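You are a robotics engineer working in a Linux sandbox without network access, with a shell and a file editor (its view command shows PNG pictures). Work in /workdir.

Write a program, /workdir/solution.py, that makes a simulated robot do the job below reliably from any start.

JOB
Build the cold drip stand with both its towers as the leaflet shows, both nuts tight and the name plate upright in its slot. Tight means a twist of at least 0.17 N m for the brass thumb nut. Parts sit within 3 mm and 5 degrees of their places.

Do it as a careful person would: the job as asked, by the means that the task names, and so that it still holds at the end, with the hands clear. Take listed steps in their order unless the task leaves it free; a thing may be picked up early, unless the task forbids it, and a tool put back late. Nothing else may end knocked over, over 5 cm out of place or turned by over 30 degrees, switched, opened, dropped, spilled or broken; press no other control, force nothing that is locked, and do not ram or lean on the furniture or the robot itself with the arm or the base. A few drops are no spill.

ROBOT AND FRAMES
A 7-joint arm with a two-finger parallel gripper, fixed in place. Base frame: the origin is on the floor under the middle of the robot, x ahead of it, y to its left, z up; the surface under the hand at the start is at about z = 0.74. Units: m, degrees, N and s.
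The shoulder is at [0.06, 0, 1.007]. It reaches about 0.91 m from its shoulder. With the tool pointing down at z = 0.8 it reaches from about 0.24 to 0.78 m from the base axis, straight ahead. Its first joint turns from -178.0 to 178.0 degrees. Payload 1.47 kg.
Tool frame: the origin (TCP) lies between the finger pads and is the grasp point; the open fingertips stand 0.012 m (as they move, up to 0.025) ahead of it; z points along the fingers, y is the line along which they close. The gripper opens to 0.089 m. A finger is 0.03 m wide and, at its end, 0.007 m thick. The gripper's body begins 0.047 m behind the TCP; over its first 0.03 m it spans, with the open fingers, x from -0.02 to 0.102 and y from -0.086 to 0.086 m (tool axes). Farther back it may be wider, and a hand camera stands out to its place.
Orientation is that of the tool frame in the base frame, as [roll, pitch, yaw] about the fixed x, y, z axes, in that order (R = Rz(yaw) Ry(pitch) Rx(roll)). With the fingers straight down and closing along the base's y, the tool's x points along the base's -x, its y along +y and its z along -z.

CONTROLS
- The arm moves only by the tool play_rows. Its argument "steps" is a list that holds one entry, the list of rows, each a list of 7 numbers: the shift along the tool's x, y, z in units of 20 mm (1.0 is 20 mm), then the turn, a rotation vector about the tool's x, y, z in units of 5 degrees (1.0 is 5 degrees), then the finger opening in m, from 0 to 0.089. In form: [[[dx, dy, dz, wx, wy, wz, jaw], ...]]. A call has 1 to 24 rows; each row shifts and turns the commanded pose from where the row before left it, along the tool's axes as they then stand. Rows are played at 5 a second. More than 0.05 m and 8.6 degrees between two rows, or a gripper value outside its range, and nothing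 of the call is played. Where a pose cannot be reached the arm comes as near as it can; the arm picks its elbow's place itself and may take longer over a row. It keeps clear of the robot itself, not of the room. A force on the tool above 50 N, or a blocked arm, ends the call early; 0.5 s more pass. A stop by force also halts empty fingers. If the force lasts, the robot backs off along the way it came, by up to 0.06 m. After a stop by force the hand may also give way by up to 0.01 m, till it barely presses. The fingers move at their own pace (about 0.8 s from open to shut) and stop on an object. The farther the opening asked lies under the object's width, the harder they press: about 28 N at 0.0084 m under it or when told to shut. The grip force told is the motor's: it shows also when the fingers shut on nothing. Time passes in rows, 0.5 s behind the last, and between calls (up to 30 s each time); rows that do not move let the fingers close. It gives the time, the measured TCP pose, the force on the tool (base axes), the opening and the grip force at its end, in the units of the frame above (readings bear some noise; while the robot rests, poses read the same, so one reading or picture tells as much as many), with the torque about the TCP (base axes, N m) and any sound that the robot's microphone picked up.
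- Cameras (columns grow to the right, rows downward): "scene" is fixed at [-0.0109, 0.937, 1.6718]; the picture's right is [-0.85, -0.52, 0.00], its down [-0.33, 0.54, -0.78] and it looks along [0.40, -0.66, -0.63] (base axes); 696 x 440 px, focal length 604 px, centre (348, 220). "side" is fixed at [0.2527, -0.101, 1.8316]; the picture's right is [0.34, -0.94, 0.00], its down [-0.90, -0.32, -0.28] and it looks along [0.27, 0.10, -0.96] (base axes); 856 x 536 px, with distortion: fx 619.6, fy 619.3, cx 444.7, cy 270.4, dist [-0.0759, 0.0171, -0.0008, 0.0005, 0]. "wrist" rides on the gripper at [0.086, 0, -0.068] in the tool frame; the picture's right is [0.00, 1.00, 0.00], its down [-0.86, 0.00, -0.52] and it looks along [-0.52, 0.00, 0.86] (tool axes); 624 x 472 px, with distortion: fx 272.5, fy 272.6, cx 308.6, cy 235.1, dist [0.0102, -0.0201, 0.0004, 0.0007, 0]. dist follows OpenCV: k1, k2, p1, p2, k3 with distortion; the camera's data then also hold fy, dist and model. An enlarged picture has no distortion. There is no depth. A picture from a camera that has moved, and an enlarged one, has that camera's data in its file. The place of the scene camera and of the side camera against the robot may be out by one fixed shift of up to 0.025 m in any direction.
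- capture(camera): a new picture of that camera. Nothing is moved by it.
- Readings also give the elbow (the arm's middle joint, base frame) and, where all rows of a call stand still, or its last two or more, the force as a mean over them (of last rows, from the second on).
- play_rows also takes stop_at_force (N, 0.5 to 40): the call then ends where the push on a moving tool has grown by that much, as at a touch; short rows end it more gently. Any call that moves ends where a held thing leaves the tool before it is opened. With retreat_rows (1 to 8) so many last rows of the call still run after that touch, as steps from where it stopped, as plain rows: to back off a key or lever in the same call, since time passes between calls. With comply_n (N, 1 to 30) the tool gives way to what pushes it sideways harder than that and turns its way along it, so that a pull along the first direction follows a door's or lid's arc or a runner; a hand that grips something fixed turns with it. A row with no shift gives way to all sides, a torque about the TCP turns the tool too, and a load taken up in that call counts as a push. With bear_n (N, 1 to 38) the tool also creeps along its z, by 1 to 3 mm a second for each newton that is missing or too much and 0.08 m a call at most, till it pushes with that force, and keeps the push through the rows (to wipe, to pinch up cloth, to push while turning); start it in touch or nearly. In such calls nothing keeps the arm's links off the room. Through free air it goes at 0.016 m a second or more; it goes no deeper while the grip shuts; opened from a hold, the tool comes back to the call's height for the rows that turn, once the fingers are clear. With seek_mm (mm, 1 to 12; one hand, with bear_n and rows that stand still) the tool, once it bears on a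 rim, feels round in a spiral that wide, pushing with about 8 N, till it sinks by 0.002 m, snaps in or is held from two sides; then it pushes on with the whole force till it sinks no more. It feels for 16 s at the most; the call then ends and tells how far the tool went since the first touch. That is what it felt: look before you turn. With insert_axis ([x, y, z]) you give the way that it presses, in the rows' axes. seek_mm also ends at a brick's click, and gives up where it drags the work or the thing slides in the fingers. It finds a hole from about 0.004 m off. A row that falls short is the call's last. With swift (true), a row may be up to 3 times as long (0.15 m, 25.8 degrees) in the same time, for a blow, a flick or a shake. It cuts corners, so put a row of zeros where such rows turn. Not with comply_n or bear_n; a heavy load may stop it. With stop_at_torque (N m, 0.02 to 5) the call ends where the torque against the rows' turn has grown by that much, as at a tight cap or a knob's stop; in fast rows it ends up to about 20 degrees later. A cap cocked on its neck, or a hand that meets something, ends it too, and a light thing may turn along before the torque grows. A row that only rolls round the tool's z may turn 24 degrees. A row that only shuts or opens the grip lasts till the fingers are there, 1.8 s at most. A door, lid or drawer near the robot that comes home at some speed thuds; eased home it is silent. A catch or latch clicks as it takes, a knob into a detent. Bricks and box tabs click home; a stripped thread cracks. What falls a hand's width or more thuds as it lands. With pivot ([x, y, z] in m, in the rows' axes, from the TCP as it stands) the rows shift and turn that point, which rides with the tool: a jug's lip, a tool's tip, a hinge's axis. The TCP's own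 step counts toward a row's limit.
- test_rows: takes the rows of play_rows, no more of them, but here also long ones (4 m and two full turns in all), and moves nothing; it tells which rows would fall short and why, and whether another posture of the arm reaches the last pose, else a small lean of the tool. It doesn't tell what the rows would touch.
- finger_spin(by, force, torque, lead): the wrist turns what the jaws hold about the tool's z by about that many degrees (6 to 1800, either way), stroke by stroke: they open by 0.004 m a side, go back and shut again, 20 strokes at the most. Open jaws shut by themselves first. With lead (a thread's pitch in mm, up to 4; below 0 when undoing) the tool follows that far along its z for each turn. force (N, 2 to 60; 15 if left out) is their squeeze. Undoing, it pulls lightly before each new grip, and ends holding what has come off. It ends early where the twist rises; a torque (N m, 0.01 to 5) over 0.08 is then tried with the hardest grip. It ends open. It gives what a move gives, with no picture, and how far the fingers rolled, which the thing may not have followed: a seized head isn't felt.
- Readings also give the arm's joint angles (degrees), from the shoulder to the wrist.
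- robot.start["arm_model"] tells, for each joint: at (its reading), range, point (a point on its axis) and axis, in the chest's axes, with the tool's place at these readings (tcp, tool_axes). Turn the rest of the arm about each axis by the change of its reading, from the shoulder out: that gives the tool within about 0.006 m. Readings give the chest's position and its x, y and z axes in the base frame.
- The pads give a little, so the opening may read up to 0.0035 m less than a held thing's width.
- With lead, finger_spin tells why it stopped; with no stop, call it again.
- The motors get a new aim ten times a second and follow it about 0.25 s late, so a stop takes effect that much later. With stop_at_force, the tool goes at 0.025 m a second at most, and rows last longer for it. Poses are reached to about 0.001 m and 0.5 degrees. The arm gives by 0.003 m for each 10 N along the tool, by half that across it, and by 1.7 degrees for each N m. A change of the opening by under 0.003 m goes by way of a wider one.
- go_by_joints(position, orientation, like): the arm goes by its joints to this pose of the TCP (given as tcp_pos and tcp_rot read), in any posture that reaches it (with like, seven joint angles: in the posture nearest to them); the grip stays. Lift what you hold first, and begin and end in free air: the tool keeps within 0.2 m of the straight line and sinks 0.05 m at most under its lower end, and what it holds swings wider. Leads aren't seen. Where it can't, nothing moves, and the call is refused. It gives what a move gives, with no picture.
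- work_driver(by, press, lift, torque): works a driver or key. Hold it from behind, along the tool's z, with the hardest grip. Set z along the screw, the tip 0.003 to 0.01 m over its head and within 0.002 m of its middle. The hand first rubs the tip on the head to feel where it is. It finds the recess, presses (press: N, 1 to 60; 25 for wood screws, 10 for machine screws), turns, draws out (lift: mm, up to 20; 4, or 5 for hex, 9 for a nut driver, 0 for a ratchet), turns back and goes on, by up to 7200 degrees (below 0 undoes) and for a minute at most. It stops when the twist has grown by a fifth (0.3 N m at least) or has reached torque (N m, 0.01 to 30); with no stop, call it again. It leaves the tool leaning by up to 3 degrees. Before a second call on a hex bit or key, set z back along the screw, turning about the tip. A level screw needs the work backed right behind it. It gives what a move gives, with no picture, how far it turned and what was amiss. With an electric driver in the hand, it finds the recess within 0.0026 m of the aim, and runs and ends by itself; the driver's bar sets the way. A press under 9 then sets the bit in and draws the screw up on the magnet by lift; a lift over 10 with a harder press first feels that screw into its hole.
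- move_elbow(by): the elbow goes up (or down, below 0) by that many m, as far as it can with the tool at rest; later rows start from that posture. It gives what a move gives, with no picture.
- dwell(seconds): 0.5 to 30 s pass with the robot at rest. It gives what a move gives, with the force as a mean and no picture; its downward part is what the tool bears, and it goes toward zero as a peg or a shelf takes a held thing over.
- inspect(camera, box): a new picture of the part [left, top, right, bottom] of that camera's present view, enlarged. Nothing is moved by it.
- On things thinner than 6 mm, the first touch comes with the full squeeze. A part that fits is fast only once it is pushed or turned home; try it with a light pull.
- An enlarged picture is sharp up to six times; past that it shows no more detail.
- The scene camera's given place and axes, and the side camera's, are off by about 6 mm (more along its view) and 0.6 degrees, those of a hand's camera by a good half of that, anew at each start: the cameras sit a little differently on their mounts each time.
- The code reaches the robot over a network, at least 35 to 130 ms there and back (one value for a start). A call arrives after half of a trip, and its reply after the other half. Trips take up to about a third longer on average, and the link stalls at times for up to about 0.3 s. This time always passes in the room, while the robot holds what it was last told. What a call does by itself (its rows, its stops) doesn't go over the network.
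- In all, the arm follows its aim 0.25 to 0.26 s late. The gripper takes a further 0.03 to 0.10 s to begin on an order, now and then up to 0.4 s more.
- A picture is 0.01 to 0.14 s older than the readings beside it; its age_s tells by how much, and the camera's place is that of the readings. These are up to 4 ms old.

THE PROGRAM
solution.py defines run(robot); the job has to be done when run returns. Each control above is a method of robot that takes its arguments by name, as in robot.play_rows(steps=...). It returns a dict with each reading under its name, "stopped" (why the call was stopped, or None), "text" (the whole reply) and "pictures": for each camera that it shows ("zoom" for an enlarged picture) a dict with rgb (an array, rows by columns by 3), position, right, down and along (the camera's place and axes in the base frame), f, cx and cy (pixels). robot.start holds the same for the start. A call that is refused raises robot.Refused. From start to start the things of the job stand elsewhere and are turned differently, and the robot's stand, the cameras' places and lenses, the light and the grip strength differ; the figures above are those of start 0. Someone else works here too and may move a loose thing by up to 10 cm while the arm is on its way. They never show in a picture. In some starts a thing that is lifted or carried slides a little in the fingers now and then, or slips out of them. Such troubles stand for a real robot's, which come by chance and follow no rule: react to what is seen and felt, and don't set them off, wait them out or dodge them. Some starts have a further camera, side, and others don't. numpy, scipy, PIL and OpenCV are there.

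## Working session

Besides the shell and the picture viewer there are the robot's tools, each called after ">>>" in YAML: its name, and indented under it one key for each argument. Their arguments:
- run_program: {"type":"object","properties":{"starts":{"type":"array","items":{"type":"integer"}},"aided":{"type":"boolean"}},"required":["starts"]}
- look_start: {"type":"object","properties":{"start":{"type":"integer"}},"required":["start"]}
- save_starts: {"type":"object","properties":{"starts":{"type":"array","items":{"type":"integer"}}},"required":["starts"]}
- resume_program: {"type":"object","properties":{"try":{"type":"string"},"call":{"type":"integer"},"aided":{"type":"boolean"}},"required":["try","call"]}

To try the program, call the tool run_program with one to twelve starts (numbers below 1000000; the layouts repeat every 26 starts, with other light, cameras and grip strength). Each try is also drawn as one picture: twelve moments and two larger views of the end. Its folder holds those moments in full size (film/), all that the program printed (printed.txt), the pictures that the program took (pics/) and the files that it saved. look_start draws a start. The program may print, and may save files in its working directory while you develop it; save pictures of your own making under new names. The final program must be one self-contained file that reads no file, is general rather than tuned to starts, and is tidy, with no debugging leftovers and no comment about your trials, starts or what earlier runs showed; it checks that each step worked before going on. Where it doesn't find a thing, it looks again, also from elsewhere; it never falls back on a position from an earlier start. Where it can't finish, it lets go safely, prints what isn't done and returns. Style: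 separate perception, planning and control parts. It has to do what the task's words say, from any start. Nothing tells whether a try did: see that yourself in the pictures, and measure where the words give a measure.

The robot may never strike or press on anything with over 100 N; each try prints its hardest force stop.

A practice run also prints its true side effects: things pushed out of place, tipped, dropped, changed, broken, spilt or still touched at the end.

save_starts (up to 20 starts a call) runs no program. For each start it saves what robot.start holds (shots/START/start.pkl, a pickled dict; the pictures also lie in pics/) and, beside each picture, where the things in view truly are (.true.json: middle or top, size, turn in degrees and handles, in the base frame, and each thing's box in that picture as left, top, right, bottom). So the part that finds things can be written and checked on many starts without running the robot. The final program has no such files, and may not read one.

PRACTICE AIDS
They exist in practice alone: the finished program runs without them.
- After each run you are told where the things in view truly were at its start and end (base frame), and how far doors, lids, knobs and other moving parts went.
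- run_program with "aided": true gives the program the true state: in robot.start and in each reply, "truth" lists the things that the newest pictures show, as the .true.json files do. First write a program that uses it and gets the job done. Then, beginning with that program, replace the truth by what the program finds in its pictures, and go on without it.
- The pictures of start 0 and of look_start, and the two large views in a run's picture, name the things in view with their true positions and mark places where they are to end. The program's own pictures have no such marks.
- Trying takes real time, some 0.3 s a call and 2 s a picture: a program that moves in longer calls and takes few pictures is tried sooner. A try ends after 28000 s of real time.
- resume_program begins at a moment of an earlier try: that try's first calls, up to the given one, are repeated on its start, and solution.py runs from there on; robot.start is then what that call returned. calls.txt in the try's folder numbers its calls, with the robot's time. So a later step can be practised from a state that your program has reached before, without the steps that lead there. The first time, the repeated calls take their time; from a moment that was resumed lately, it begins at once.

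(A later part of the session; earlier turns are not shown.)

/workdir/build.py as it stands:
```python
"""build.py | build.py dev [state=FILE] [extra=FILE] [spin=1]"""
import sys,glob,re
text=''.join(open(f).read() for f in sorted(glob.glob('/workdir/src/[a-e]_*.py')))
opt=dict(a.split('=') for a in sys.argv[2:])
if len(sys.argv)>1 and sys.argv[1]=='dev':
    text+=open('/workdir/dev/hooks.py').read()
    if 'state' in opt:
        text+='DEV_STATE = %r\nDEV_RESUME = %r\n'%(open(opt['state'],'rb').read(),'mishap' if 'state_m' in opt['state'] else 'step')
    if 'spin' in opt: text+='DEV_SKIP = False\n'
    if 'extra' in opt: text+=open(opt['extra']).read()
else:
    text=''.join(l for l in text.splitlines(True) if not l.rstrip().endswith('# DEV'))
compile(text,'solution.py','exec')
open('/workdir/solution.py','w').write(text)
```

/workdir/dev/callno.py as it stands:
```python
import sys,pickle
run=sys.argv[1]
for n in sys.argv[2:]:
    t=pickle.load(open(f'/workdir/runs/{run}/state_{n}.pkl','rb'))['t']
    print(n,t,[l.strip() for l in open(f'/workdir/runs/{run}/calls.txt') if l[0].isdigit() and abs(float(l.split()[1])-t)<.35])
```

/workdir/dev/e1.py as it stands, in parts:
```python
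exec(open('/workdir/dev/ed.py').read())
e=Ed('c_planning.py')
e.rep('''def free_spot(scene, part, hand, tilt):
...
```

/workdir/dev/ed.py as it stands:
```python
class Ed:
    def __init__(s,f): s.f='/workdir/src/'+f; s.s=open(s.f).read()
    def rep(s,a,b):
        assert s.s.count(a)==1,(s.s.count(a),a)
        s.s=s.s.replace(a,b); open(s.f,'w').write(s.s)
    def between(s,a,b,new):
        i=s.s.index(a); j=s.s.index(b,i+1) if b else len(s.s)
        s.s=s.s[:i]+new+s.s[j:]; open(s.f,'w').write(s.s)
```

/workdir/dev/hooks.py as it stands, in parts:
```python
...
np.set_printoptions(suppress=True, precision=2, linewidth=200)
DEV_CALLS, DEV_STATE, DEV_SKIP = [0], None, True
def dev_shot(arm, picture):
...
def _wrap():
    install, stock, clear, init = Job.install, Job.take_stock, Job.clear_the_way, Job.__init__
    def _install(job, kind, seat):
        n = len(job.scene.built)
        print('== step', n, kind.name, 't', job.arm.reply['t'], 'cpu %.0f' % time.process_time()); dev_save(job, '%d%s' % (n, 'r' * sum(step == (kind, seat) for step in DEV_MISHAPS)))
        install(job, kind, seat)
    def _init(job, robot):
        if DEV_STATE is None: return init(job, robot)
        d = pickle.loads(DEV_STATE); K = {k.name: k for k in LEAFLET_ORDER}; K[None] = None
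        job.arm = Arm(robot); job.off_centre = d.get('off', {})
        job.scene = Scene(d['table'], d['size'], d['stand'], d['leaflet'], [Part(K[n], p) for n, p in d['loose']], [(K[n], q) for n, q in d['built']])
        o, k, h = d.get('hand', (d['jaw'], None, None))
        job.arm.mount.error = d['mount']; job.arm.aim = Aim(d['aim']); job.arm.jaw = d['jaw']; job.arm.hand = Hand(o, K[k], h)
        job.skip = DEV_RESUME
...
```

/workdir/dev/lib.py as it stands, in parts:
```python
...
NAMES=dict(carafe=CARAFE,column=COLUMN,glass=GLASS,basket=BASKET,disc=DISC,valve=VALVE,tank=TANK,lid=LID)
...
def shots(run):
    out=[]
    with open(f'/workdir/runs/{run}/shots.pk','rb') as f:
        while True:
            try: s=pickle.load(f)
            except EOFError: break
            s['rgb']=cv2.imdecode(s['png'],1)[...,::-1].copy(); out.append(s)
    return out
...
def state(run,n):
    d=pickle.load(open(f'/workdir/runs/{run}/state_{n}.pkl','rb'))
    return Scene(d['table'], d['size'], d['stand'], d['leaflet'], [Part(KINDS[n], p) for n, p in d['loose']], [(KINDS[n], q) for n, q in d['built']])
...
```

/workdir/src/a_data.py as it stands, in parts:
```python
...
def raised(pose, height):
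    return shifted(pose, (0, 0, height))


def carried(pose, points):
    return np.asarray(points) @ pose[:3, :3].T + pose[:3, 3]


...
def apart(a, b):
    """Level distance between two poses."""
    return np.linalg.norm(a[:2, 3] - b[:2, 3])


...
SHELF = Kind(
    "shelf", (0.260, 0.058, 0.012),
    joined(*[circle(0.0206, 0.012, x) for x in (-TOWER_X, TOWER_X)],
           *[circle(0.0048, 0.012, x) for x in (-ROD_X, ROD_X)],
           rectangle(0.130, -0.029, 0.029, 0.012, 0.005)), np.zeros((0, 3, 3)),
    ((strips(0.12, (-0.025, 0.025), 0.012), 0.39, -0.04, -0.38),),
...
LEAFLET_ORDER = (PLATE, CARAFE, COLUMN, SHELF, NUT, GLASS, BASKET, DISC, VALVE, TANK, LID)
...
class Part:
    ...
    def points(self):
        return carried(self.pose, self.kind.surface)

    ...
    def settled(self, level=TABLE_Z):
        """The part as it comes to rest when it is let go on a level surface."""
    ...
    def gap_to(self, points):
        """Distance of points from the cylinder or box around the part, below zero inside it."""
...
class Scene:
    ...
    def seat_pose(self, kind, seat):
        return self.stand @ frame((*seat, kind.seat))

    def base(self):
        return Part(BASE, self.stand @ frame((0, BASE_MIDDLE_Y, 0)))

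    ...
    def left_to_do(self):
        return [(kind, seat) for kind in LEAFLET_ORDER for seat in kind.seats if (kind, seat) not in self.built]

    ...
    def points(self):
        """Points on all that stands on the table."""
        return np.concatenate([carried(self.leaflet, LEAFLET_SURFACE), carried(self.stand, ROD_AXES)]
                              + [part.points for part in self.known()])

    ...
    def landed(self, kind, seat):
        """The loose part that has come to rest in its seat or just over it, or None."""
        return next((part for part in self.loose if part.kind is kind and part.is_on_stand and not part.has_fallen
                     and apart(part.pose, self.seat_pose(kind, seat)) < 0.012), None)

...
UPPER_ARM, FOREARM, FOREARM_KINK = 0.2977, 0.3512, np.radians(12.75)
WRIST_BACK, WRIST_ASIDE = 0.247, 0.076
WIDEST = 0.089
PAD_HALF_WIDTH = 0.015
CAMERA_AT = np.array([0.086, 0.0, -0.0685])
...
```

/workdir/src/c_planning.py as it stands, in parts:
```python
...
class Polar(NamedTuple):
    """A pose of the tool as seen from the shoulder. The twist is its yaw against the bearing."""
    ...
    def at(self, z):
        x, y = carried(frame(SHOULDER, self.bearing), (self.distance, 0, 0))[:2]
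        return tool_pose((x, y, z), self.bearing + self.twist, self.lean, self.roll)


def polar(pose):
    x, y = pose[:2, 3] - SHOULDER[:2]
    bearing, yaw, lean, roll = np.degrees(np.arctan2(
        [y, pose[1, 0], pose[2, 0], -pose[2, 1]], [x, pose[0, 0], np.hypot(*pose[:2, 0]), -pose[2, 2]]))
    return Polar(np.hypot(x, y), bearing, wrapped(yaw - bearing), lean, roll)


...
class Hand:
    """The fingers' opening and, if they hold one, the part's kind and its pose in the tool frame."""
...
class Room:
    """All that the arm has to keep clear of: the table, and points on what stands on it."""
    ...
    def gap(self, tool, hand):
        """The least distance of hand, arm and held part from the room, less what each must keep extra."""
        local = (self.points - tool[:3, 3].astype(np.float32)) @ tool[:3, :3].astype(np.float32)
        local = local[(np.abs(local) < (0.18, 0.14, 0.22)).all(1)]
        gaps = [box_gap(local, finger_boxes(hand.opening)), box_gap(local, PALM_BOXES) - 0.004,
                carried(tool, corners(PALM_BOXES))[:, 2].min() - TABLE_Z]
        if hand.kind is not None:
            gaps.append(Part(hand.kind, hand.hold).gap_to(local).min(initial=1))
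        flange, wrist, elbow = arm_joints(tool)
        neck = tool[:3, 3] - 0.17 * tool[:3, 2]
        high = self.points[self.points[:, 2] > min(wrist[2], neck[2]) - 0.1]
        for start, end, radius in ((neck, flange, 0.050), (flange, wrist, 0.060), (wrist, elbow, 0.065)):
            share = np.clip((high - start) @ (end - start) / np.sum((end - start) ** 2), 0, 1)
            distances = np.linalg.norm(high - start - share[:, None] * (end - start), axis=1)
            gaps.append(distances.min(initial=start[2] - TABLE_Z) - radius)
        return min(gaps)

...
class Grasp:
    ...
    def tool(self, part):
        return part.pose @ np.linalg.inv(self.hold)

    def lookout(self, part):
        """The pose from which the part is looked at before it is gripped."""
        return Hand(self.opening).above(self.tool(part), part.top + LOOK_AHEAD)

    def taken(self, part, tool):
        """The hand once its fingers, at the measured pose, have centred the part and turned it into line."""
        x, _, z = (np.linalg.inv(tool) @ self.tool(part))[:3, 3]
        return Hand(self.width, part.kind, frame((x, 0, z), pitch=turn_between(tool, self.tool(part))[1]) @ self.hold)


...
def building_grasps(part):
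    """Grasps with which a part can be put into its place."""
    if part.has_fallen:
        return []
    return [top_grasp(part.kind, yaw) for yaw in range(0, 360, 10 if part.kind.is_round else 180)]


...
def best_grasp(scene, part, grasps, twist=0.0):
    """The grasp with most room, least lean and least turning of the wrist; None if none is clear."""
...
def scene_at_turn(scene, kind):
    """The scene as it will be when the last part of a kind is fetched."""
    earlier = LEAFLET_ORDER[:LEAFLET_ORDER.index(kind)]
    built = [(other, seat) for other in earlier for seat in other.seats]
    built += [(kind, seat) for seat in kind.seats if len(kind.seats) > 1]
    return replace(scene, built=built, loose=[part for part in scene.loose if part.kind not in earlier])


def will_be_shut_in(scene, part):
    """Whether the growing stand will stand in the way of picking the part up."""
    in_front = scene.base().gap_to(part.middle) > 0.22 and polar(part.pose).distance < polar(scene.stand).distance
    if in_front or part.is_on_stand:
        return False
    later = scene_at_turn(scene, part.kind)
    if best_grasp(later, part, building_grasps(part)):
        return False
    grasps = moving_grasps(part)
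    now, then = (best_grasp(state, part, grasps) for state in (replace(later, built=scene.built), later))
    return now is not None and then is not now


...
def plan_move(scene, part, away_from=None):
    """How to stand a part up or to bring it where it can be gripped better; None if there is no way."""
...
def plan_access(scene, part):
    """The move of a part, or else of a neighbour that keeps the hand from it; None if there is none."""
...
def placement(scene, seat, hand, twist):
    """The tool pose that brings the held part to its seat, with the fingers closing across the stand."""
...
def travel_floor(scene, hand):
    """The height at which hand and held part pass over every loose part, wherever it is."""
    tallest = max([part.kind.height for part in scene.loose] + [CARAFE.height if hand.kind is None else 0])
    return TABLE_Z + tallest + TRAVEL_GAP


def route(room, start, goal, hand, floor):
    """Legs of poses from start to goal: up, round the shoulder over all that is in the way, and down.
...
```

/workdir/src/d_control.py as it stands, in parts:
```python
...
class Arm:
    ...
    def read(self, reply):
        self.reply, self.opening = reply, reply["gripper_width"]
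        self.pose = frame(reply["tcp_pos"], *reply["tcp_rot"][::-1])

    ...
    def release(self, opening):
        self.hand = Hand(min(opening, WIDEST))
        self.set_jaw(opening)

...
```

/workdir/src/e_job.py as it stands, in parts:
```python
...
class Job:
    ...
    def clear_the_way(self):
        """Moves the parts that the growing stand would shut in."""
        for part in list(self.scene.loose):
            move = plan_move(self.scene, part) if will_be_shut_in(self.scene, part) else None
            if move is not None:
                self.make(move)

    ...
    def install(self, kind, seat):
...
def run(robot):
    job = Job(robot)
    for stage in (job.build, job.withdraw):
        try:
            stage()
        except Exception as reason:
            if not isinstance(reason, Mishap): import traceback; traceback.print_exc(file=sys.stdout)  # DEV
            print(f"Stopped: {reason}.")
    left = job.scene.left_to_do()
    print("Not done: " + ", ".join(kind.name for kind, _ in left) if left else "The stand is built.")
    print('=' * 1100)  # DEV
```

View /workdir/pics/a.png

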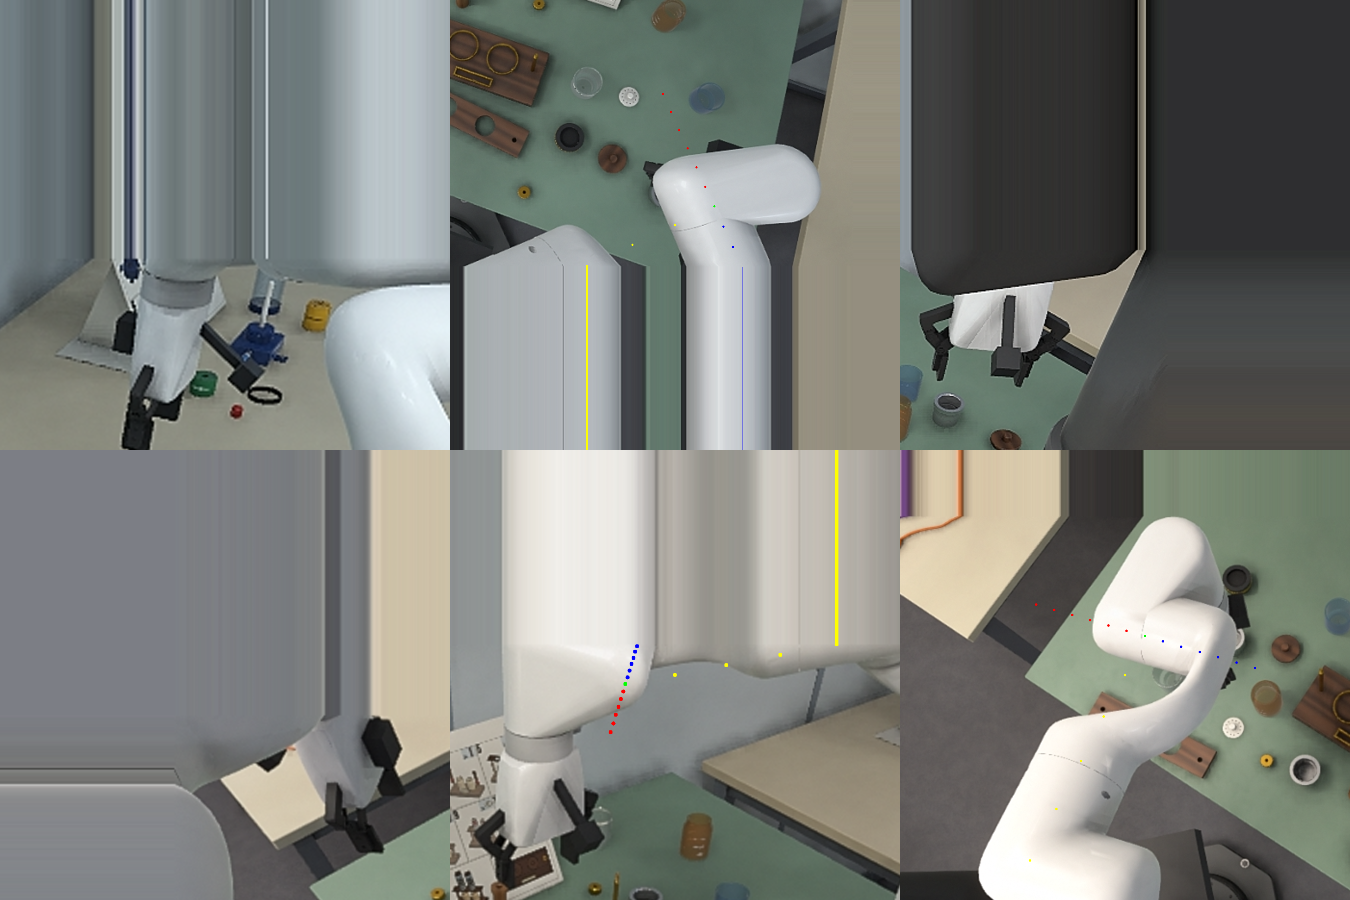

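```bash
cd /workdir; cat > /tmp/e6.py <<'EOF'
exec(open('/workdir/dev/ed.py').read())
e=Ed('a_data.py')
e.rep("WRIST_BACK, WRIST_ASIDE = 0.247, 0.076\n","WRIST_BACK, WRIST_ASIDE = 0.247, 0.076\nSTRUT_ASIDE, STRUT_LENGTH = 0.060, 0.16     # the forearm reaches the wrist by a strut on its right\n")
e=Ed('c_planning.py')
e.rep('''        high = self.points[self.points[:, 2] > min(wrist[2], neck[2]) - 0.1]
        for start, end, radius in ((neck, flange, 0.050), (flange, wrist, 0.060), (wrist, elbow, 0.065)):''','''        strut = wrist + STRUT_ASIDE * np.cross(tool[:3, 2], flange - wrist) / WRIST_ASIDE
        fork = wrist + STRUT_LENGTH * (elbow - wrist) / FOREARM
        high = self.points[self.points[:, 2] > min(wrist[2], neck[2]) - 0.15]
        for start, end, radius in ((neck, flange, 0.050), (flange, wrist, 0.060), (wrist, elbow, 0.065), (strut, fork, 0.055)):''')
EOF
python3 /tmp/e6.py; cat > dev/p41.py <<'EOF'
exec(open('/workdir/dev/lib.py').read())
if sys.argv[1]=='old': STRUT_ASIDE=0.0
lay={}
for run in sorted(os.listdir('/workdir/runs')):
    if run[:3]>='015' and run[:3] not in('016','018','019','020','023') and os.path.exists(f'/workdir/runs/{run}/state_0.pkl'):
        try: sc=state(run,'0')
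        except Exception: continue
        if len(sc.loose)==20: lay.setdefault(int(run[9:])%26,run)
def do(sc,mv):
    sc.loose.remove(mv.part); sc.loose.append(Part(mv.part.kind,mv.release@mv.grasp.hold).settled())
out=[]
for n,run in sorted(lay.items()):
    sc=state(run,'0'); pre=acc=0; bad=''; tool=Polar(.4,0).at(1.1)
    for p in list(sc.loose):
        mv=plan_move(sc,p) if will_be_shut_in(sc,p) else None
        if mv: do(sc,mv); pre+=1
    for kind,seat in sc.left_to_do():
        sp=sc.seat_pose(kind,seat)
        for _ in range(8):
            parts=sorted((p for p in sc.loose if p.kind is kind),key=lambda p:apart(p.pose,sp))
            g=next(((p,g) for p in parts if (g:=best_grasp(sc,p,building_grasps(p),polar(tool).twist))),None)
            if g: break
            mv=next(filter(None,(plan_access(sc,p) for p in parts)),None)
            if not mv: break
            do(sc,mv); acc+=1
        if not g: bad=kind.name; break
        p,g=g; h=Hand(g.opening)
        if route(Room(sc),tool,g.lookout(p),h,travel_floor(sc,h)) is None: bad+=' route1'
        sc.loose.remove(p); h=g.taken(p,g.tool(p)); tool=placement(sc,raised(sp,kind.entry-kind.seat+.022),h,polar(g.tool(p)).twist)
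        if route(Room(sc),g.lookout(p),tool,h,travel_floor(sc,h)) is None: bad+=' route2'
        sc.built.append((kind,seat))
    out.append('%d:%d+%d%s'%(n,pre,acc,bad))
print(sys.argv[1],' '.join(out))
EOF
time (python3 dev/p41.py old & python3 dev/p41.py new; wait)
```

```text
old 1:0+2 3:1+2 4:0+1 5:1+5 6:1+1 7:0+4 8:0+5 9:0+4 10:1+1 11:0+3 12:0+1 13:0+4 14:0+1 15:1+5 16:0+1 17:0+5 18:0+3 19:0+3 20:0+4 21:0+1 22:0+3 23:0+2 24:0+4 25:0+0
new 1:1+2 3:1+2 4:0+1 5:1+5 6:1+1 7:0+4 8:0+5 9:0+4 10:1+1 11:1+3 12:0+1 13:0+4 14:0+1 15:1+5 16:1+1 17:0+5 18:0+3 19:0+3 20:0+4 21:0+1 22:0+3 23:0+2 24:0+4 25:0+0
real	2m17.509s
user	4m26.612s
sys	0m0.129s
```

```bash
cd /workdir; python3 - <<'EOF'
s=open('dev/hooks.py').read()
s=s.replace("d = pickle.loads(DEV_STATE);","d = min((pickle.loads(x) for x in DEV_STATE), key=lambda d: abs(d['t'] - robot.start['t']) + 1000 * np.linalg.norm(d['tool'][:3, 3] - robot.start['tcp_pos']));")
s=s.replace("DEV_CALLS, DEV_STATE, DEV_SKIP = [0], None, True","DEV_CALLS, DEV_STATE, DEV_SKIP, DEV_STOP = [0], None, True, [99]")
s=s.replace("        install(job, kind, seat)\n","        if DEV_STOP[0] == 0: raise RuntimeError('test over')\n        install(job, kind, seat); DEV_STOP[0] -= 1\n")
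open('dev/hooks.py','w').write(s)
s=open('build.py').read()
s=s.replace("(open(opt['state'],'rb').read(),","([open(f,'rb').read() for f in opt['state'].split(',')],")
s=s.replace("    if 'spin' in opt","    if 'stop' in opt: text+='DEV_STOP = [%s]\\n'%opt['stop']\n    if 'spin' in opt")
open('build.py','w').write(s)
EOF
L=""; for x in 20:m4 21:m9 22:m7 13:m5 17:m3 16:m1; do r=025_start${x%:*}; echo -n "$r "; python3 dev/callno.py $r ${x#*:}; L="$L,runs/$r/state_${x#*:}.pkl"; done; python3 build.py dev stop=1 state=${L:1}
```

```text
025_start20 m4 565.4 ['333 565.4 s play_rows']
025_start21 m9 1011.4 ['548 1011.4 s play_rows']
025_start22 m7 941.6 ['527 941.6 s play_rows']
025_start13 m5 846.0 ['415 846.0 s play_rows']
025_start17 m3 336.7 ['176 336.7 s play_rows']
025_start16 m1 278.5 ['175 278.5 s play_rows']
```

>>> resume_program:
  try: "025_start16"
  call: 175
  aided: true

```text
start 16: the program ran to its end; ended at 495 s after 97 calls; force stops 0; side effects: none; picture: runs/026_start16/film.png
truly, at the start (base frame, m): amber carafe middle [0.558, 0.405, 0.777], turned -56.0 degrees; wooden column middle [0.286, 0.573, 0.788], turned 15.0 degrees; clear brew glass middle [0.093, 0.54, 0.774], turned 161.0 degrees; steel filter basket middle [0.149, 0.678, 0.762], turned 170.0 degrees; white spreader disc middle [0.103, 0.406, 0.748], turned -94.0 degrees; black drip valve middle [0.31, 0.476, 0.754], turned 115.0 degrees; blue water tank middle [0.445, 0.503, 0.769], turned -106.0 degrees; wooden tank lid middle [0.178, 0.359, 0.752], turned 129.0 degrees; amber carafe middle [0.72, -0.007, 0.777], turned -73.0 degrees; wooden column middle [0.631, 0.273, 0.788], turned -86.0 degrees; clear brew glass middle [0.701, 0.161, 0.774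], turned 32.0 degrees; steel filter basket middle [0.479, 0.057, 0.762], turned 7.0 degrees; white spreader disc middle [0.46, 0.156, 0.748], turned -96.0 degrees; black drip valve middle [0.626, -0.036, 0.754], turned 48.0 degrees; blue water tank middle [0.789, 0.135, 0.769], turned -47.0 degrees; wooden tank lid middle [0.607, 0.118, 0.752], turned -96.0 degrees
truly, at the end (base frame, m): amber carafe middle [0.427, 0.375, 0.801], turned -56.0 degrees; wooden column middle [0.381, 0.421, 0.812], turned -23.0 degrees; clear brew glass middle [0.093, 0.54, 0.774], turned 161.0 degrees; steel filter basket middle [0.149, 0.678, 0.762], turned 170.0 degrees; white spreader disc middle [0.103, 0.406, 0.748], turned -94.0 degrees; black drip valve middle [0.199, 0.577, 0.754], turned 130.0 degrees; blue water tank middle [0.406, 0.56, 0.769], turned -100.0 degrees; wooden tank lid middle [0.178, 0.359, 0.752], turned 129.0 degrees; amber carafe middle [0.487, 0.315, 0.801], turned 157.0 degrees; wooden column middle [0.534, 0.268, 0.812], turned -57.0 degrees; clear brew glass middle [0.701, 0.161, 0.774], turned 32.0 degrees; steel filter basket middle [0.479, 0.057, 0.762], turned 7.0 degrees; white spreader disc middle [0.46, 0.156, 0.748], turned -96.0 degrees; black drip valve middle [0.626, -0.036, 0.754], turned 48.0 degrees; blue water tank middle [0.789, 0.135, 0.769], turned -47.0 degrees; wooden tank lid middle [0.607, 0.118, 0.752], turned -96.0 degrees
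 4.9] F [-0.3, -0.4, 0.9] w 23.3/27 J3 -11 J7 72 stopped in row 2: the force on the tool changed by as much as was aske 
    short -0.1 [ 0.4 -0.6]
   set_jaw     t487 n1 [534.4 267.5 906.8] err [ 0.   0.  -0.1] F [0.0, 0.0, -0.8] w 36.5/0 J3 -11 J7 72  
   rise        t488 n3 [533.1 266.2 932.3] err [-1.3 -1.3 -0.1] F [-0.3, -0.1, -0.4] w 36.5/0 J3 -11 J7 72  
   shot 27
    seat thumb nut [-3.4 -0.3] free [-2.1 -0.   2. ] tilt 0.5 scores 0.83 0.90
== step 8 brew glass t 487.8 cpu 55
Traceback (most recent call last):
  File "solution.py", line 1961, in run
    stage()
    ~~~~~^^
  File "solution.py", line 1943, in build
    self.install(*scene.left_to_do()[0])
    ~~~~~~~~~~~~^^^^^^^^^^^^^^^^^^^^^^^^
  File "solution.py", line 1998, in _install
    if DEV_STOP[0] == 0: raise RuntimeError('test over')
                         ^^^^^^^^^^^^^^^^^^^^^^^^^^^^^^^
RuntimeError: test over
Stopped: test over.
   set_jaw     t489 n1 [533.2 266.3 932.4] err [-0.6 -0.6  0. ] F [0.9, 0.0, 0.4] w 48.5/0 J3 -11 J7 72  
   rise        t492 n12 [534.4 267.3 982.8] err [0.8 0.6 0.4] F [-1.0, -0.8, 0.2] w 48.5/0 J3 -11 J7 72  
   travel      t495 n12 [ 311.   218.1 1119.5] err [ 3.2  0.1 -0.5] F [0.6, -0.9, -0.6] w 48.5/0 J3 -7 J7 3  
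Not done: brew glass, brew glass, filter basket, filter basket, spreader disc, spreader disc, drip valve, drip valve, water tank, water tank, tank lid, tank lid
============================================================================================================================================================================================================================================================================================================================================================================================================================================================================================================================================================================================================================================================================================================================================================================================================================================================================================================================================================================================================================================================================================================================================
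```

>>> resume_program:
  try: "025_start20"
  call: 333
  aided: true

```text
start 20: the program ran to its end; ended at 741 s after 88 calls; force stops 0; side effects: none; picture: runs/027_start20/film.png
truly, at the start (base frame, m): amber carafe middle [0.177, 0.581, 0.777], turned 135.0 degrees; wooden column middle [0.116, 0.449, 0.788], turned -6.0 degrees; clear brew glass middle [0.38, 0.704, 0.774], turned 147.0 degrees; steel filter basket middle [0.167, 0.313, 0.762], turned 88.0 degrees; white spreader disc middle [0.041, 0.602, 0.748], turned -143.0 degrees; black drip valve middle [0.272, 0.476, 0.754], turned 8.0 degrees; blue water tank middle [0.227, 0.72, 0.769], turned -83.0 degrees; wooden tank lid middle [0.329, 0.557, 0.752], turned 30.0 degrees; amber carafe middle [0.662, 0.268, 0.777], turned -126.0 degrees; wooden column middle [0.566, 0.397, 0.788], turned -50.0 degrees; clear brew glass middle [0.766, 0.05, 0.774], turned 144.0 degrees; steel filter basket middle [0.488, 0.109, 0.762], turned -73.0 degrees; white spreader disc middle [0.6, -0.005, 0.748], turned -93.0 degrees; black drip valve middle [0.433, 0.04, 0.754], turned -37.0 degrees; blue water tank middle [0.648, 0.142, 0.769], turned 147.0 degrees; wooden tank lid middle [0.834, 0.289, 0.752], turned -147.0 degrees
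truly, at the end (base frame, m): amber carafe middle [0.487, 0.313, 0.801], turned -74.0 degrees; wooden column middle [0.534, 0.268, 0.812], turned -34.0 degrees; clear brew glass middle [0.427, 0.374, 0.886], turned 32.0 degrees; steel filter basket middle [0.167, 0.313, 0.762], turned 88.0 degrees; white spreader disc middle [0.041, 0.602, 0.748], turned -143.0 degrees; black drip valve middle [0.272, 0.476, 0.754], turned 8.0 degrees; blue water tank middle [0.227, 0.72, 0.769], turned -83.0 degrees; wooden tank lid middle [0.329, 0.557, 0.752], turned 30.0 degrees; amber carafe middle [0.427, 0.374, 0.801], turned 81.0 degrees; wooden column middle [0.381, 0.42, 0.812], turned -50.0 degrees; clear brew glass middle [0.766, 0.05, 0.774], turned 144.0 degrees; steel filter basket middle [0.488, 0.109, 0.762], turned -73.0 degrees; white spreader disc middle [0.6, -0.005, 0.748], turned -93.0 degrees; black drip valve middle [0.433, 0.04, 0.754], turned -37.0 degrees; blue water tank middle [0.648, 0.142, 0.769], turned 147.0 degrees; wooden tank lid middle [0.834, 0.289, 0.752], turned -147.0 degrees
0.0, 1.0] w 55.1/28 J3 -10 J7 89 stopped in row 5: the force on the tool changed by as much as was aske 
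    short 0.3 [-0.4  0.2]
    centred [-0.4  0.2  0.3]
   set_jaw     t732 n1 [425.8 374.7 910.2] err [0.1 0.1 0. ] F [0.4, -0.7, 0.3] w 68.4/0 J3 -10 J7 89  
   rise        t734 n5 [425.4 374.7 958.5] err [-0.4  0.  -0.7] F [-0.6, 0.0, -0.9] w 68.4/0 J3 -10 J7 90  
   shot 21
    seat brew glass [-0.7 -0.2] free [-0.5 -0.2  0. ] tilt 0.2 scores 0.80 0.80
== step 9 brew glass t 733.9 cpu 24
Traceback (most recent call last):
  File "solution.py", line 1961, in run
    stage()
    ~~~~~^^
  File "solution.py", line 1943, in build
    self.install(*scene.left_to_do()[0])
    ~~~~~~~~~~~~^^^^^^^^^^^^^^^^^^^^^^^^
  File "solution.py", line 1998, in _install
    if DEV_STOP[0] == 0: raise RuntimeError('test over')
                         ^^^^^^^^^^^^^^^^^^^^^^^^^^^^^^^
RuntimeError: test over
Stopped: test over.
   set_jaw     t735 n1 [425.5 374.7 958.5] err [-0.1  0.  -0.4] F [0.2, 0.6, 0.1] w 80.5/0 J3 -10 J7 90  
   rise        t738 n11 [ 425.5  373.9 1009.3] err [-0.1 -0.8  0.5] F [-0.8, -0.7, 0.2] w 80.5/0 J3 -9 J7 90  
   travel      t741 n13 [ 308.8  217.6 1120.7] err [0.3 0.5 0.7] F [-0.4, 0.3, -0.1] w 80.5/0 J3 -13 J7 7  
Not done: brew glass, filter basket, filter basket, spreader disc, spreader disc, drip valve, drip valve, water tank, water tank, tank lid, tank lid
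============================================================================================================================================================================================================================================================================================================================================================================================================================================================================================================================================================================================================================================================================================================================================================================================================================================================================================================================================================================================================================================================================================================================================
```

>>> resume_program:
  try: "025_start21"
  call: 548
  aided: true

```text
start 21: the program ran to its end; ended at 1137 s after 66 calls; force stops 0; side effects: none; picture: runs/028_start21/film.png
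truly, at the start (base frame, m): amber carafe middle [0.449, 0.532, 0.777], turned 151.0 degrees; wooden column middle [0.275, 0.55, 0.788], turned -105.0 degrees; clear brew glass middle [0.307, 0.632, 0.774], turned 106.0 degrees; steel filter basket middle [0.064, 0.678, 0.762], turned -145.0 degrees; white spreader disc middle [0.171, 0.802, 0.748], turned 101.0 degrees; black drip valve middle [-0.026, 0.645, 0.754], turned -145.0 degrees; blue water tank middle [0.162, 0.661, 0.769], turned -128.0 degrees; wooden tank lid middle [0.094, 0.535, 0.752], turned -166.0 degrees; amber carafe middle [0.392, 0.161, 0.777], turned 68.0 degrees; wooden column middle [0.532, 0.424, 0.788], turned 27.0 degrees; clear brew glass middle [0.584, 0.04, 0.774], turned -62.0 degrees; steel filter basket middle [0.521, -0.011, 0.762], turned -138.0 degrees; white spreader disc middle [0.744, 0.148, 0.748], turned -134.0 degrees; black drip valve middle [0.563, 0.279, 0.754], turned -13.0 degrees; blue water tank middle [0.535, 0.145, 0.769], turned -66.0 degrees; wooden tank lid middle [0.664, 0.183, 0.752], turned -27.0 degrees
truly, at the end (base frame, m): amber carafe middle [0.357, 0.446, 0.801], turned -34.0 degrees; wooden column middle [0.31, 0.491, 0.812], turned -114.0 degrees; clear brew glass middle [0.362, 0.537, 0.777], turned 160.0 degrees; steel filter basket middle [0.064, 0.678, 0.762], turned -145.0 degrees; white spreader disc middle [0.171, 0.802, 0.748], turned 101.0 degrees; black drip valve middle [-0.026, 0.645, 0.754], turned -145.0 degrees; blue water tank middle [0.162, 0.66, 0.769], turned -129.0 degrees; wooden tank lid middle [0.094, 0.535, 0.752], turned -166.0 degrees; amber carafe middle [0.418, 0.385, 0.801], turned -78.0 degrees; wooden column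 middle [0.463, 0.339, 0.812], turned 46.0 degrees; clear brew glass middle [0.356, 0.446, 0.886], turned -5.0 degrees; steel filter basket middle [0.521, -0.011, 0.762], turned -138.0 degrees; white spreader disc middle [0.744, 0.148, 0.748], turned -134.0 degrees; black drip valve middle [0.563, 0.279, 0.754], turned -13.0 degrees; blue water tank middle [0.535, 0.145, 0.769], turned -66.0 degrees; wooden tank lid middle [0.664, 0.183, 0.752], turned -27.0 degrees
rt -0.0 [0.5 0.7]
   feel_toward t1128 n1 [356.8 445.6 910.4] err [-0.1  0.2  0. ] F [0.1, 0.6, 0.4] w 55.8/21 J3 6 J7 -77  
    centred [-0.1  0.2 -0. ]
   set_jaw     t1128 n1 [356.8 445.5 910.5] err [-0.  -0.   0.1] F [0.3, 0.1, 0.8] w 68.1/0 J3 6 J7 -77  
   rise        t1130 n5 [356.9 444.6 958.2] err [ 0.1 -0.9 -1. ] F [-0.7, -0.5, 0.5] w 68.1/0 J3 6 J7 -78  
   shot 19
    seat brew glass [-0.3 -0. ] free [-0.6 -0.1  0.1] tilt 0.2 scores 0.88 0.88
== step 9 brew glass t 1130.1 cpu 20
Traceback (most recent call last):
  File "solution.py", line 1961, in run
    stage()
    ~~~~~^^
  File "solution.py", line 1943, in build
    self.install(*scene.left_to_do()[0])
    ~~~~~~~~~~~~^^^^^^^^^^^^^^^^^^^^^^^^
  File "solution.py", line 1998, in _install
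    if DEV_STOP[0] == 0: raise RuntimeError('test over')
                         ^^^^^^^^^^^^^^^^^^^^^^^^^^^^^^^
RuntimeError: test over
Stopped: test over.
   set_jaw     t1131 n1 [356.9 444.6 958.3] err [ 0.1 -0.6 -0.6] F [0.5, 0.3, -0.2] w 80.1/0 J3 6 J7 -78  
   rise        t1134 n12 [ 357.   445.4 1008.7] err [ 0.1  0.3 -0. ] F [0.1, 0.0, -0.4] w 80.1/0 J3 7 J7 -78  
   travel      t1137 n12 [ 265.9  257.9 1119.3] err [ 0.2 -0.2 -0.7] F [0.2, 0.3, -0.1] w 80.1/0 J3 6 J7 -3  
Not done: brew glass, filter basket, filter basket, spreader disc, spreader disc, drip valve, drip valve, water tank, water tank, tank lid, tank lid
============================================================================================================================================================================================================================================================================================================================================================================================================================================================================================================================================================================================================================================================================================================================================================================================================================================================================================================================================================================================================================================================================================================================================
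```

>>> resume_program:
  try: "025_start13"
  call: 415
  aided: true

```text
start 13: the program ran to its end; ended at 988 s after 63 calls; force stops 0; side effects: none; picture: runs/029_start13/film.png
truly, at the start (base frame, m): amber carafe middle [0.421, 0.624, 0.777], turned 27.0 degrees; wooden column middle [0.2, 0.385, 0.788], turned 93.0 degrees; clear brew glass middle [0.206, 0.619, 0.774], turned -123.0 degrees; steel filter basket middle [0.267, 0.446, 0.762], turned -78.0 degrees; white spreader disc middle [0.081, 0.696, 0.748], turned -178.0 degrees; black drip valve middle [0.145, 0.454, 0.754], turned 133.0 degrees; blue water tank middle [0.344, 0.797, 0.769], turned -14.0 degrees; wooden tank lid middle [0.494, 0.694, 0.752], turned -61.0 degrees; amber carafe middle [0.821, 0.141, 0.777], turned -90.0 degrees; wooden column middle [0.597, 0.368, 0.788], turned 133.0 degrees; clear brew glass middle [0.71, 0.091, 0.774], turned -87.0 degrees; steel filter basket middle [0.603, 0.133, 0.762], turned 53.0 degrees; white spreader disc middle [0.468, -0.015, 0.748], turned -130.0 degrees; black drip valve middle [0.643, 0.231, 0.754], turned 33.0 degrees; blue water tank middle [0.507, 0.072, 0.769], turned 79.0 degrees; wooden tank lid middle [0.609, -0.073, 0.752], turned 121.0 degrees
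truly, at the end (base frame, m): amber carafe middle [0.428, 0.374, 0.801], turned -137.0 degrees; wooden column middle [0.533, 0.268, 0.812], turned 68.0 degrees; clear brew glass middle [0.206, 0.619, 0.774], turned -123.0 degrees; steel filter basket middle [0.267, 0.446, 0.762], turned -78.0 degrees; white spreader disc middle [0.081, 0.696, 0.748], turned -178.0 degrees; black drip valve middle [0.145, 0.454, 0.754], turned 133.0 degrees; blue water tank middle [0.344, 0.797, 0.769], turned -14.0 degrees; wooden tank lid middle [0.322, 0.574, 0.752], turned -54.0 degrees; amber carafe middle [0.488, 0.314, 0.801], turned 74.0 degrees; wooden column middle [0.381, 0.42, 0.812], turned 144.0 degrees; clear brew glass middle [0.71, 0.091, 0.774], turned -87.0 degrees; steel filter basket middle [0.603, 0.133, 0.762], turned 53.0 degrees; white spreader disc middle [0.468, -0.015, 0.748], turned -130.0 degrees; black drip valve middle [0.61, 0.206, 0.754], turned 27.0 degrees; blue water tank middle [0.507, 0.072, 0.769], turned 79.0 degrees; wooden tank lid middle [0.609, -0.073, 0.752], turned 121.0 degrees
7] F [0.2, -0.3, 0.5] w 58.1/23 J3 24 J7 91 stopped in row 7: the force on the tool changed by as much as was aske 
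    short -0.3 [0.2 0.3]
   set_jaw     t980 n1 [457.7 345.  882.2] err [0. 0. 0.] F [0.2, 0.7, 0.0] w 70.4/0 J3 24 J7 91  
   rise        t981 n3 [457.3 344.6 909.9] err [-0.4 -0.4 -0.7] F [-0.2, -0.1, 0.6] w 70.4/0 J3 24 J7 90  
   shot 17
    seat shelf [0.1 0.1] free [-0.1  0.1 -0.3] tilt 0.2 scores 0.89 0.90
== step 6 thumb nut t 981.0 cpu 67
Traceback (most recent call last):
  File "solution.py", line 1961, in run
    stage()
    ~~~~~^^
  File "solution.py", line 1943, in build
    self.install(*scene.left_to_do()[0])
    ~~~~~~~~~~~~^^^^^^^^^^^^^^^^^^^^^^^^
  File "solution.py", line 1998, in _install
    if DEV_STOP[0] == 0: raise RuntimeError('test over')
                         ^^^^^^^^^^^^^^^^^^^^^^^^^^^^^^^
RuntimeError: test over
Stopped: test over.
   set_jaw     t982 n1 [457.5 345.1 910.9] err [-0.   0.3  0.6] F [0.2, 0.1, -0.1] w 82.5/0 J3 24 J7 90  
   rise        t985 n12 [457.8 345.1 960.3] err [ 0.3  0.2 -0.2] F [-0.4, 0.1, -0.8] w 82.5/0 J3 24 J7 89  
   travel      t988 n12 [ 306.4  217.6 1119.9] err [-0.7 -1.2 -0.1] F [0.0, 0.4, -0.1] w 82.5/0 J3 13 J7 -7  
Not done: thumb nut, thumb nut, brew glass, brew glass, filter basket, filter basket, spreader disc, spreader disc, drip valve, drip valve, water tank, water tank, tank lid, tank lid
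============================================================================================================================================================================================================================================================================================================================================================================================================================================================================================================================================================================================================================================================================================================================================================================================================================================================================================================================================================================================================================================================================================================================================
```

>>> resume_program:
  try: "025_start17"
  call: 176
  aided: true

```text
start 17: the program ran to its end; ended at 515 s after 89 calls; force stops 0; side effects: none; picture: runs/030_start17/film.png
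truly, at the start (base frame, m): amber carafe middle [0.791, -0.388, 0.777], turned 39.0 degrees; wooden column middle [0.58, -0.154, 0.788], turned -62.0 degrees; clear brew glass middle [0.386, -0.141, 0.774], turned 167.0 degrees; steel filter basket middle [0.481, -0.178, 0.762], turned -67.0 degrees; white spreader disc middle [0.599, -0.304, 0.748], turned 26.0 degrees; black drip valve middle [0.666, -0.035, 0.754], turned 99.0 degrees; blue water tank middle [0.896, -0.241, 0.769], turned -58.0 degrees; wooden tank lid middle [0.536, -0.092, 0.752], turned 35.0 degrees; amber carafe middle [0.345, -0.644, 0.777], turned -40.0 degrees; wooden column middle [0.391, -0.318, 0.788], turned 78.0 degrees; clear brew glass middle [0.324, -0.775, 0.774], turned 175.0 degrees; steel filter basket middle [0.222, -0.479, 0.762], turned 176.0 degrees; white spreader disc middle [0.085, -0.641, 0.748], turned 77.0 degrees; black drip valve middle [0.477, -0.55, 0.754], turned 34.0 degrees; blue water tank middle [0.067, -0.527, 0.769], turned 84.0 degrees; wooden tank lid middle [0.28, -0.574, 0.752], turned 7.0 degrees
truly, at the end (base frame, m): amber carafe middle [0.42, -0.453, 0.801], turned 144.0 degrees; wooden column middle [0.58, -0.154, 0.788], turned -62.0 degrees; clear brew glass middle [0.386, -0.141, 0.774], turned 167.0 degrees; steel filter basket middle [0.481, -0.178, 0.762], turned -67.0 degrees; white spreader disc middle [0.611, -0.293, 0.748], turned 27.0 degrees; black drip valve middle [0.666, -0.035, 0.754], turned 99.0 degrees; blue water tank middle [0.896, -0.241, 0.769], turned -58.0 degrees; wooden tank lid middle [0.536, -0.092, 0.752], turned 35.0 degrees; amber carafe middle [0.481, -0.393, 0.801], turned -109.0 degrees; wooden column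 middle [0.391, -0.318, 0.788], turned 78.0 degrees; clear brew glass middle [0.324, -0.775, 0.774], turned 175.0 degrees; steel filter basket middle [0.222, -0.479, 0.762], turned 176.0 degrees; white spreader disc middle [0.085, -0.641, 0.748], turned 77.0 degrees; black drip valve middle [0.477, -0.55, 0.754], turned 34.0 degrees; blue water tank middle [0.067, -0.527, 0.769], turned 84.0 degrees; wooden tank lid middle [0.28, -0.574, 0.752], turned 7.0 degrees
 J7 -95 stopped in row 4: the force on the tool changed by as much as was aske 
    short 0.2 [ 0.3 -0.3]
   set_jaw     t506 n1 [ 420.4 -453.2  826.7] err [ 0.2 -0.1  0.2] F [-0.4, -0.7, 0.0] w 67.9/0 J3 3 J7 -95  
   rise        t507 n5 [ 422.  -453.6  879.7] err [ 1.6 -0.4  1.6] F [0.5, 0.6, -0.1] w 67.9/0 J3 3 J7 -96  
   shot 21
    seat carafe [0.4 0.6] free [0.2 0.5 0.1] tilt 0.1 scores 0.73 0.73
== step 3 column t 507.2 cpu 19
Traceback (most recent call last):
  File "solution.py", line 1961, in run
    stage()
    ~~~~~^^
  File "solution.py", line 1943, in build
    self.install(*scene.left_to_do()[0])
    ~~~~~~~~~~~~^^^^^^^^^^^^^^^^^^^^^^^^
  File "solution.py", line 1998, in _install
    if DEV_STOP[0] == 0: raise RuntimeError('test over')
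                         ^^^^^^^^^^^^^^^^^^^^^^^^^^^^^^^
RuntimeError: test over
Stopped: test over.
   set_jaw     t508 n1 [ 422.2 -453.5  878.1] err [ 1.1 -0.1 -0.7] F [-0.6, 0.3, -0.1] w 80.0/0 J3 3 J7 -96  
   rise        t511 n12 [ 420.1 -453.6  927.5] err [-1.3 -0.2 -1.1] F [0.8, 0.3, 0.0] w 80.0/0 J3 3 J7 -96  
   travel      t515 n14 [ 283.7 -241.4 1119.4] err [ 0.6  1.8 -0.6] F [0.3, -1.0, 0.6] w 80.0/0 J3 5 J7 -2  
Not done: column, column, shelf, thumb nut, thumb nut, brew glass, brew glass, filter basket, filter basket, spreader disc, spreader disc, drip valve, drip valve, water tank, water tank, tank lid, tank lid
============================================================================================================================================================================================================================================================================================================================================================================================================================================================================================================================================================================================================================================================================================================================================================================================================================================================================================================================================================================================================================================================================================================================================
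```

```bash
cd /workdir; grep -E "lying|move |stock|Look" runs/028_start21/printed.txt | cut -c1-160; grep -E "lying|move |Look|blocked" runs/027_start20/printed.txt runs/029_start13/printed.txt runs/030_start17/printed.txt | cut -c6-170; ls runs | tail -3; diff -q src/e_job.py src_v4/e_job.py; sed -i "s/print('=' \* 1100)/print('=' * 2100)/" src/e_job.py
```

```text
    lying brew glass [373.6 541.5 768. ] 0.31/90 [369. 540. 768.] | 0.60/107 [362. 537. 777.]
stock 12 missing []
027_start20/printed.txt:    lying brew glass [447.3 574.2 768. ] - | 0.54/43 [452. 585. 778.]
027_start20/printed.txt:  move brew glass [440. 565. 753.] tilt 43 [ 0.71 56.15  1.31 30.   -0.  ] -> [ 0.61 75.81 89.64 30.   -0.  ]
027_start20/printed.txt:  move brew glass [221. 585. 768.] tilt 90 [  0.61  80.71  84.85 -28.    -0.  ] -> [  0.6   79.56 -91.54  62.    -0.  ]
029_start13/printed.txt:    lying shelf [424.9 236.9 746. ] 0.41/0 [426. 240. 746.] | 0.91/25 [426. 239. 757.]
029_start13/printed.txt:  move shelf [427. 241. 752.] tilt 25 [ 0.43 32.92 12.03 15.32  0.02] -> [  0.35  29.09  11.99 -10.    -0.  ]
030_start17/printed.txt:    lying carafe [ 824.4 -406.4  768. ] 0.66/90 [ 825. -407.  768.] | -
030_start17/printed.txt:    lying carafe [ 811.9 -392.7  768. ] 0.66/90 [ 825. -407.  768.] | -
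030_start17/printed.txt:  move carafe [ 800. -379.  768.] tilt 90 [  0.85 -27.6  -20.57  55.    -0.  ] -> [  0.62   8.22 -91.59  55.    -0.  ]
030_start17/printed.txt:  move carafe [669. 109. 768.] tilt 90 [  0.62   4.95 -88.19 -28.    -0.  ] -> [  0.62   8.13 -91.5   62.    -0.  ]
028_start21
029_start13
030_start17
Files src/e_job.py and src_v4/e_job.py differ
```

```bash
cd /workdir; cat > /tmp/e7.py <<'EOF'
exec(open('/workdir/dev/ed.py').read())
e=Ed('c_planning.py')
e.between('def will_be_shut_in(','    later = scene_at_turn(scene, part.kind)\n    if best','''def must_make_way(scene, part):
    """Whether a part lies on the stand outside its seat, or the growing stand will keep the hand from it."""
    if part.is_on_stand or scene.base().gap_to(part.points).min() < 0.002:
        return part is not scene.landed(*scene.left_to_do()[0])
    if scene.base().gap_to(part.middle) > 0.22 and polar(part.pose).distance < polar(scene.stand).distance:
        return False
''')
e=Ed('e_job.py')
e.rep("if will_be_shut_in(self.scene, part) else None","if must_make_way(self.scene, part) else None")
e.rep('"""Moves the parts that the growing stand would shut in."""','"""Moves the parts that lie on the stand or that it would shut in."""')
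EOF
python3 /tmp/e7.py; sed -i 's/will_be_shut_in/must_make_way/' dev/p41.py; cat > dev/p42.py <<'EOF'
exec(open('/workdir/dev/lib.py').read())
rows={}
for run in sys.argv[1:]:
    S=shots(run); st=state(run,'1').stand; seen={}
    for s in S:
        for x in s['truth'] or []:
            k=NAMES.get(x['name'].split()[-1]) or (SHELF if 'bridge' in x['name'] else None)
            if k is None: continue
            p=carried(np.linalg.inv(st),x['centre'])
            for seat in k.seats:
                if np.hypot(*(p[:2]-seat))<.006 and abs(p[2]-k.seat-k.height/2)<.003: seen[k.name,seat]=(p[:2]-seat)*1000
    for (n,seat),d in seen.items(): rows.setdefault(n,[]).append(d)
print(S[-1]['truth'][0]['centre'])
for k in LEAFLET_ORDER:
    if k.name in rows: a=np.array(rows[k.name]); print('%-14s n%2d'%(k.name,len(a)),'mean',a.mean(0),'sd',a.std(0),'max %.1f'%np.linalg.norm(a,axis=1).max())
EOF
python3 dev/p42.py 025_start{12,14,16,17,18,22,25}; grep -hE "^== step|seat (filter|spreader|brew)|centred|hold " runs/025_start25/printed.txt | awk '/== step/{k=$4} k=="filter"||k=="spreader"' | cut -c1-90 | tail -22
```

```text
[0.517, 0.113, 0.801]
carafe         n13 mean [-0.16  0.1 ] sd [0.54 0.36] max 1.3
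column         n12 mean [ 0.03 -0.19] sd [0.4  0.43] max 1.1
brew glass     n 7 mean [-0.28  0.01] sd [0.6  0.28] max 1.2
filter basket  n 6 mean [0.08 0.49] sd [0.19 0.67] max 1.3
spreader disc  n 6 mean [0.48 0.59] sd [0.79 0.37] max 1.4
drip valve     n 6 mean [0.41 0.19] sd [0.49 0.46] max 1.5
water tank     n 6 mean [ 0.08 -0.14] sd [0.71 0.05] max 1.3
tank lid       n 6 mean [-0.09  0.09] sd [0.34 0.55] max 1.3
== step 10 filter basket t 1185.5 cpu 132
    hold 0.83 [-0.3  0.  -0. ] pitch 0.0
    centred [ 0.1 -0.2  0.2]
    seat filter basket [0.2 0.4] free [ 0.2  0.3 -0.1] tilt 0.1 scores 0.85 0.86
== step 11 filter basket t 1209.0 cpu 132
    hold 0.85 [ 0.3  0.  -0. ] pitch 0.0
    centred [ 0.5  0.  -0.3]
    seat filter basket [0.  0.6] free [0.1 0.6 0.1] tilt 0.1 scores 0.86 0.86
== step 12 spreader disc t 1231.4 cpu 132
    hold 0.67 [-0.3  0.   0. ] pitch 0.0
    seat spreader disc [0.6 0.1] free [ 1.   0.2 -0.6] tilt 0.8 scores 0.58 0.58
== step 13 spreader disc t 1255.2 cpu 133
    hold 0.66 [0. 0. 0.] pitch 0.0
    seat spreader disc [-2.8  0.3] free [-3.   0.4  0.4] tilt 0.9 scores 0.53 0.54
```

```bash
cd /workdir; grep -v '^[0-9]' dev/t024.py | cut -c1-200 | head -30; python3 dev/t024.py | tail -24 | cut -c1-170
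```

```text
import numpy as np
# carafe column glass basket disc valve tank lid, twice (mm)
D={104:"517 63 517 -88 518 -23 518 64 518 63 518 -23 518 63 517 -23 517 -23 517 129 517 64 519 -23 519 -23 518 63 518 -22 518 63",
names='carafe column glass basket disc valve tank lid'.split(); R={n:[] for n in names}
for k,s in D.items():
    p=np.array(s.split(),float).reshape(2,8,2); a,b=p[:,1]; o=(a+b)/2; x=(b-a)/np.linalg.norm(b-a); y=np.array([-x[1],x[0]])
    if y@o<0: x,y=-x,-y
    for i,n in enumerate(names):
        for q in p[:,i]:
            l=np.array([(q-o)@x,(q-o)@y]); l[0]-=np.sign(l[0])*(108 if n=='column' else 43); R[n].append(l)
np.set_printoptions(precision=2,suppress=True)
for n in names: v=np.array(R[n]); print('%-7s'%n,v.mean(0),v.std(0),'max %.1f'%np.linalg.norm(v,axis=1).max())
carafe  [0.2  0.25] [0.6 0.5] max 1.5
column  [0. 0.] [0.29 0.  ] max 0.5
glass   [-0.21  0.41] [0.51 0.56] max 1.4
basket  [-0.18  1.  ] [0.52 0.62] max 2.2
disc    [-0.06  1.09] [0.79 0.74] max 2.9
valve   [-0.01  0.68] [0.78 0.51] max 1.8
tank    [-0.38  0.27] [0.59 0.54] max 1.6
lid     [-0.18  0.07] [0.56 0.53] max 1.4
```

```bash
cd /workdir; python3 build.py dev extra=dev/x10.py && python3 -c "
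import ast;ast.parse(open('solution.py').read())" && python3 -m pyflakes solution.py 2>/dev/null | head; rm -rf src_v5; cp -r src src_v5
```

```text
(no output)
```

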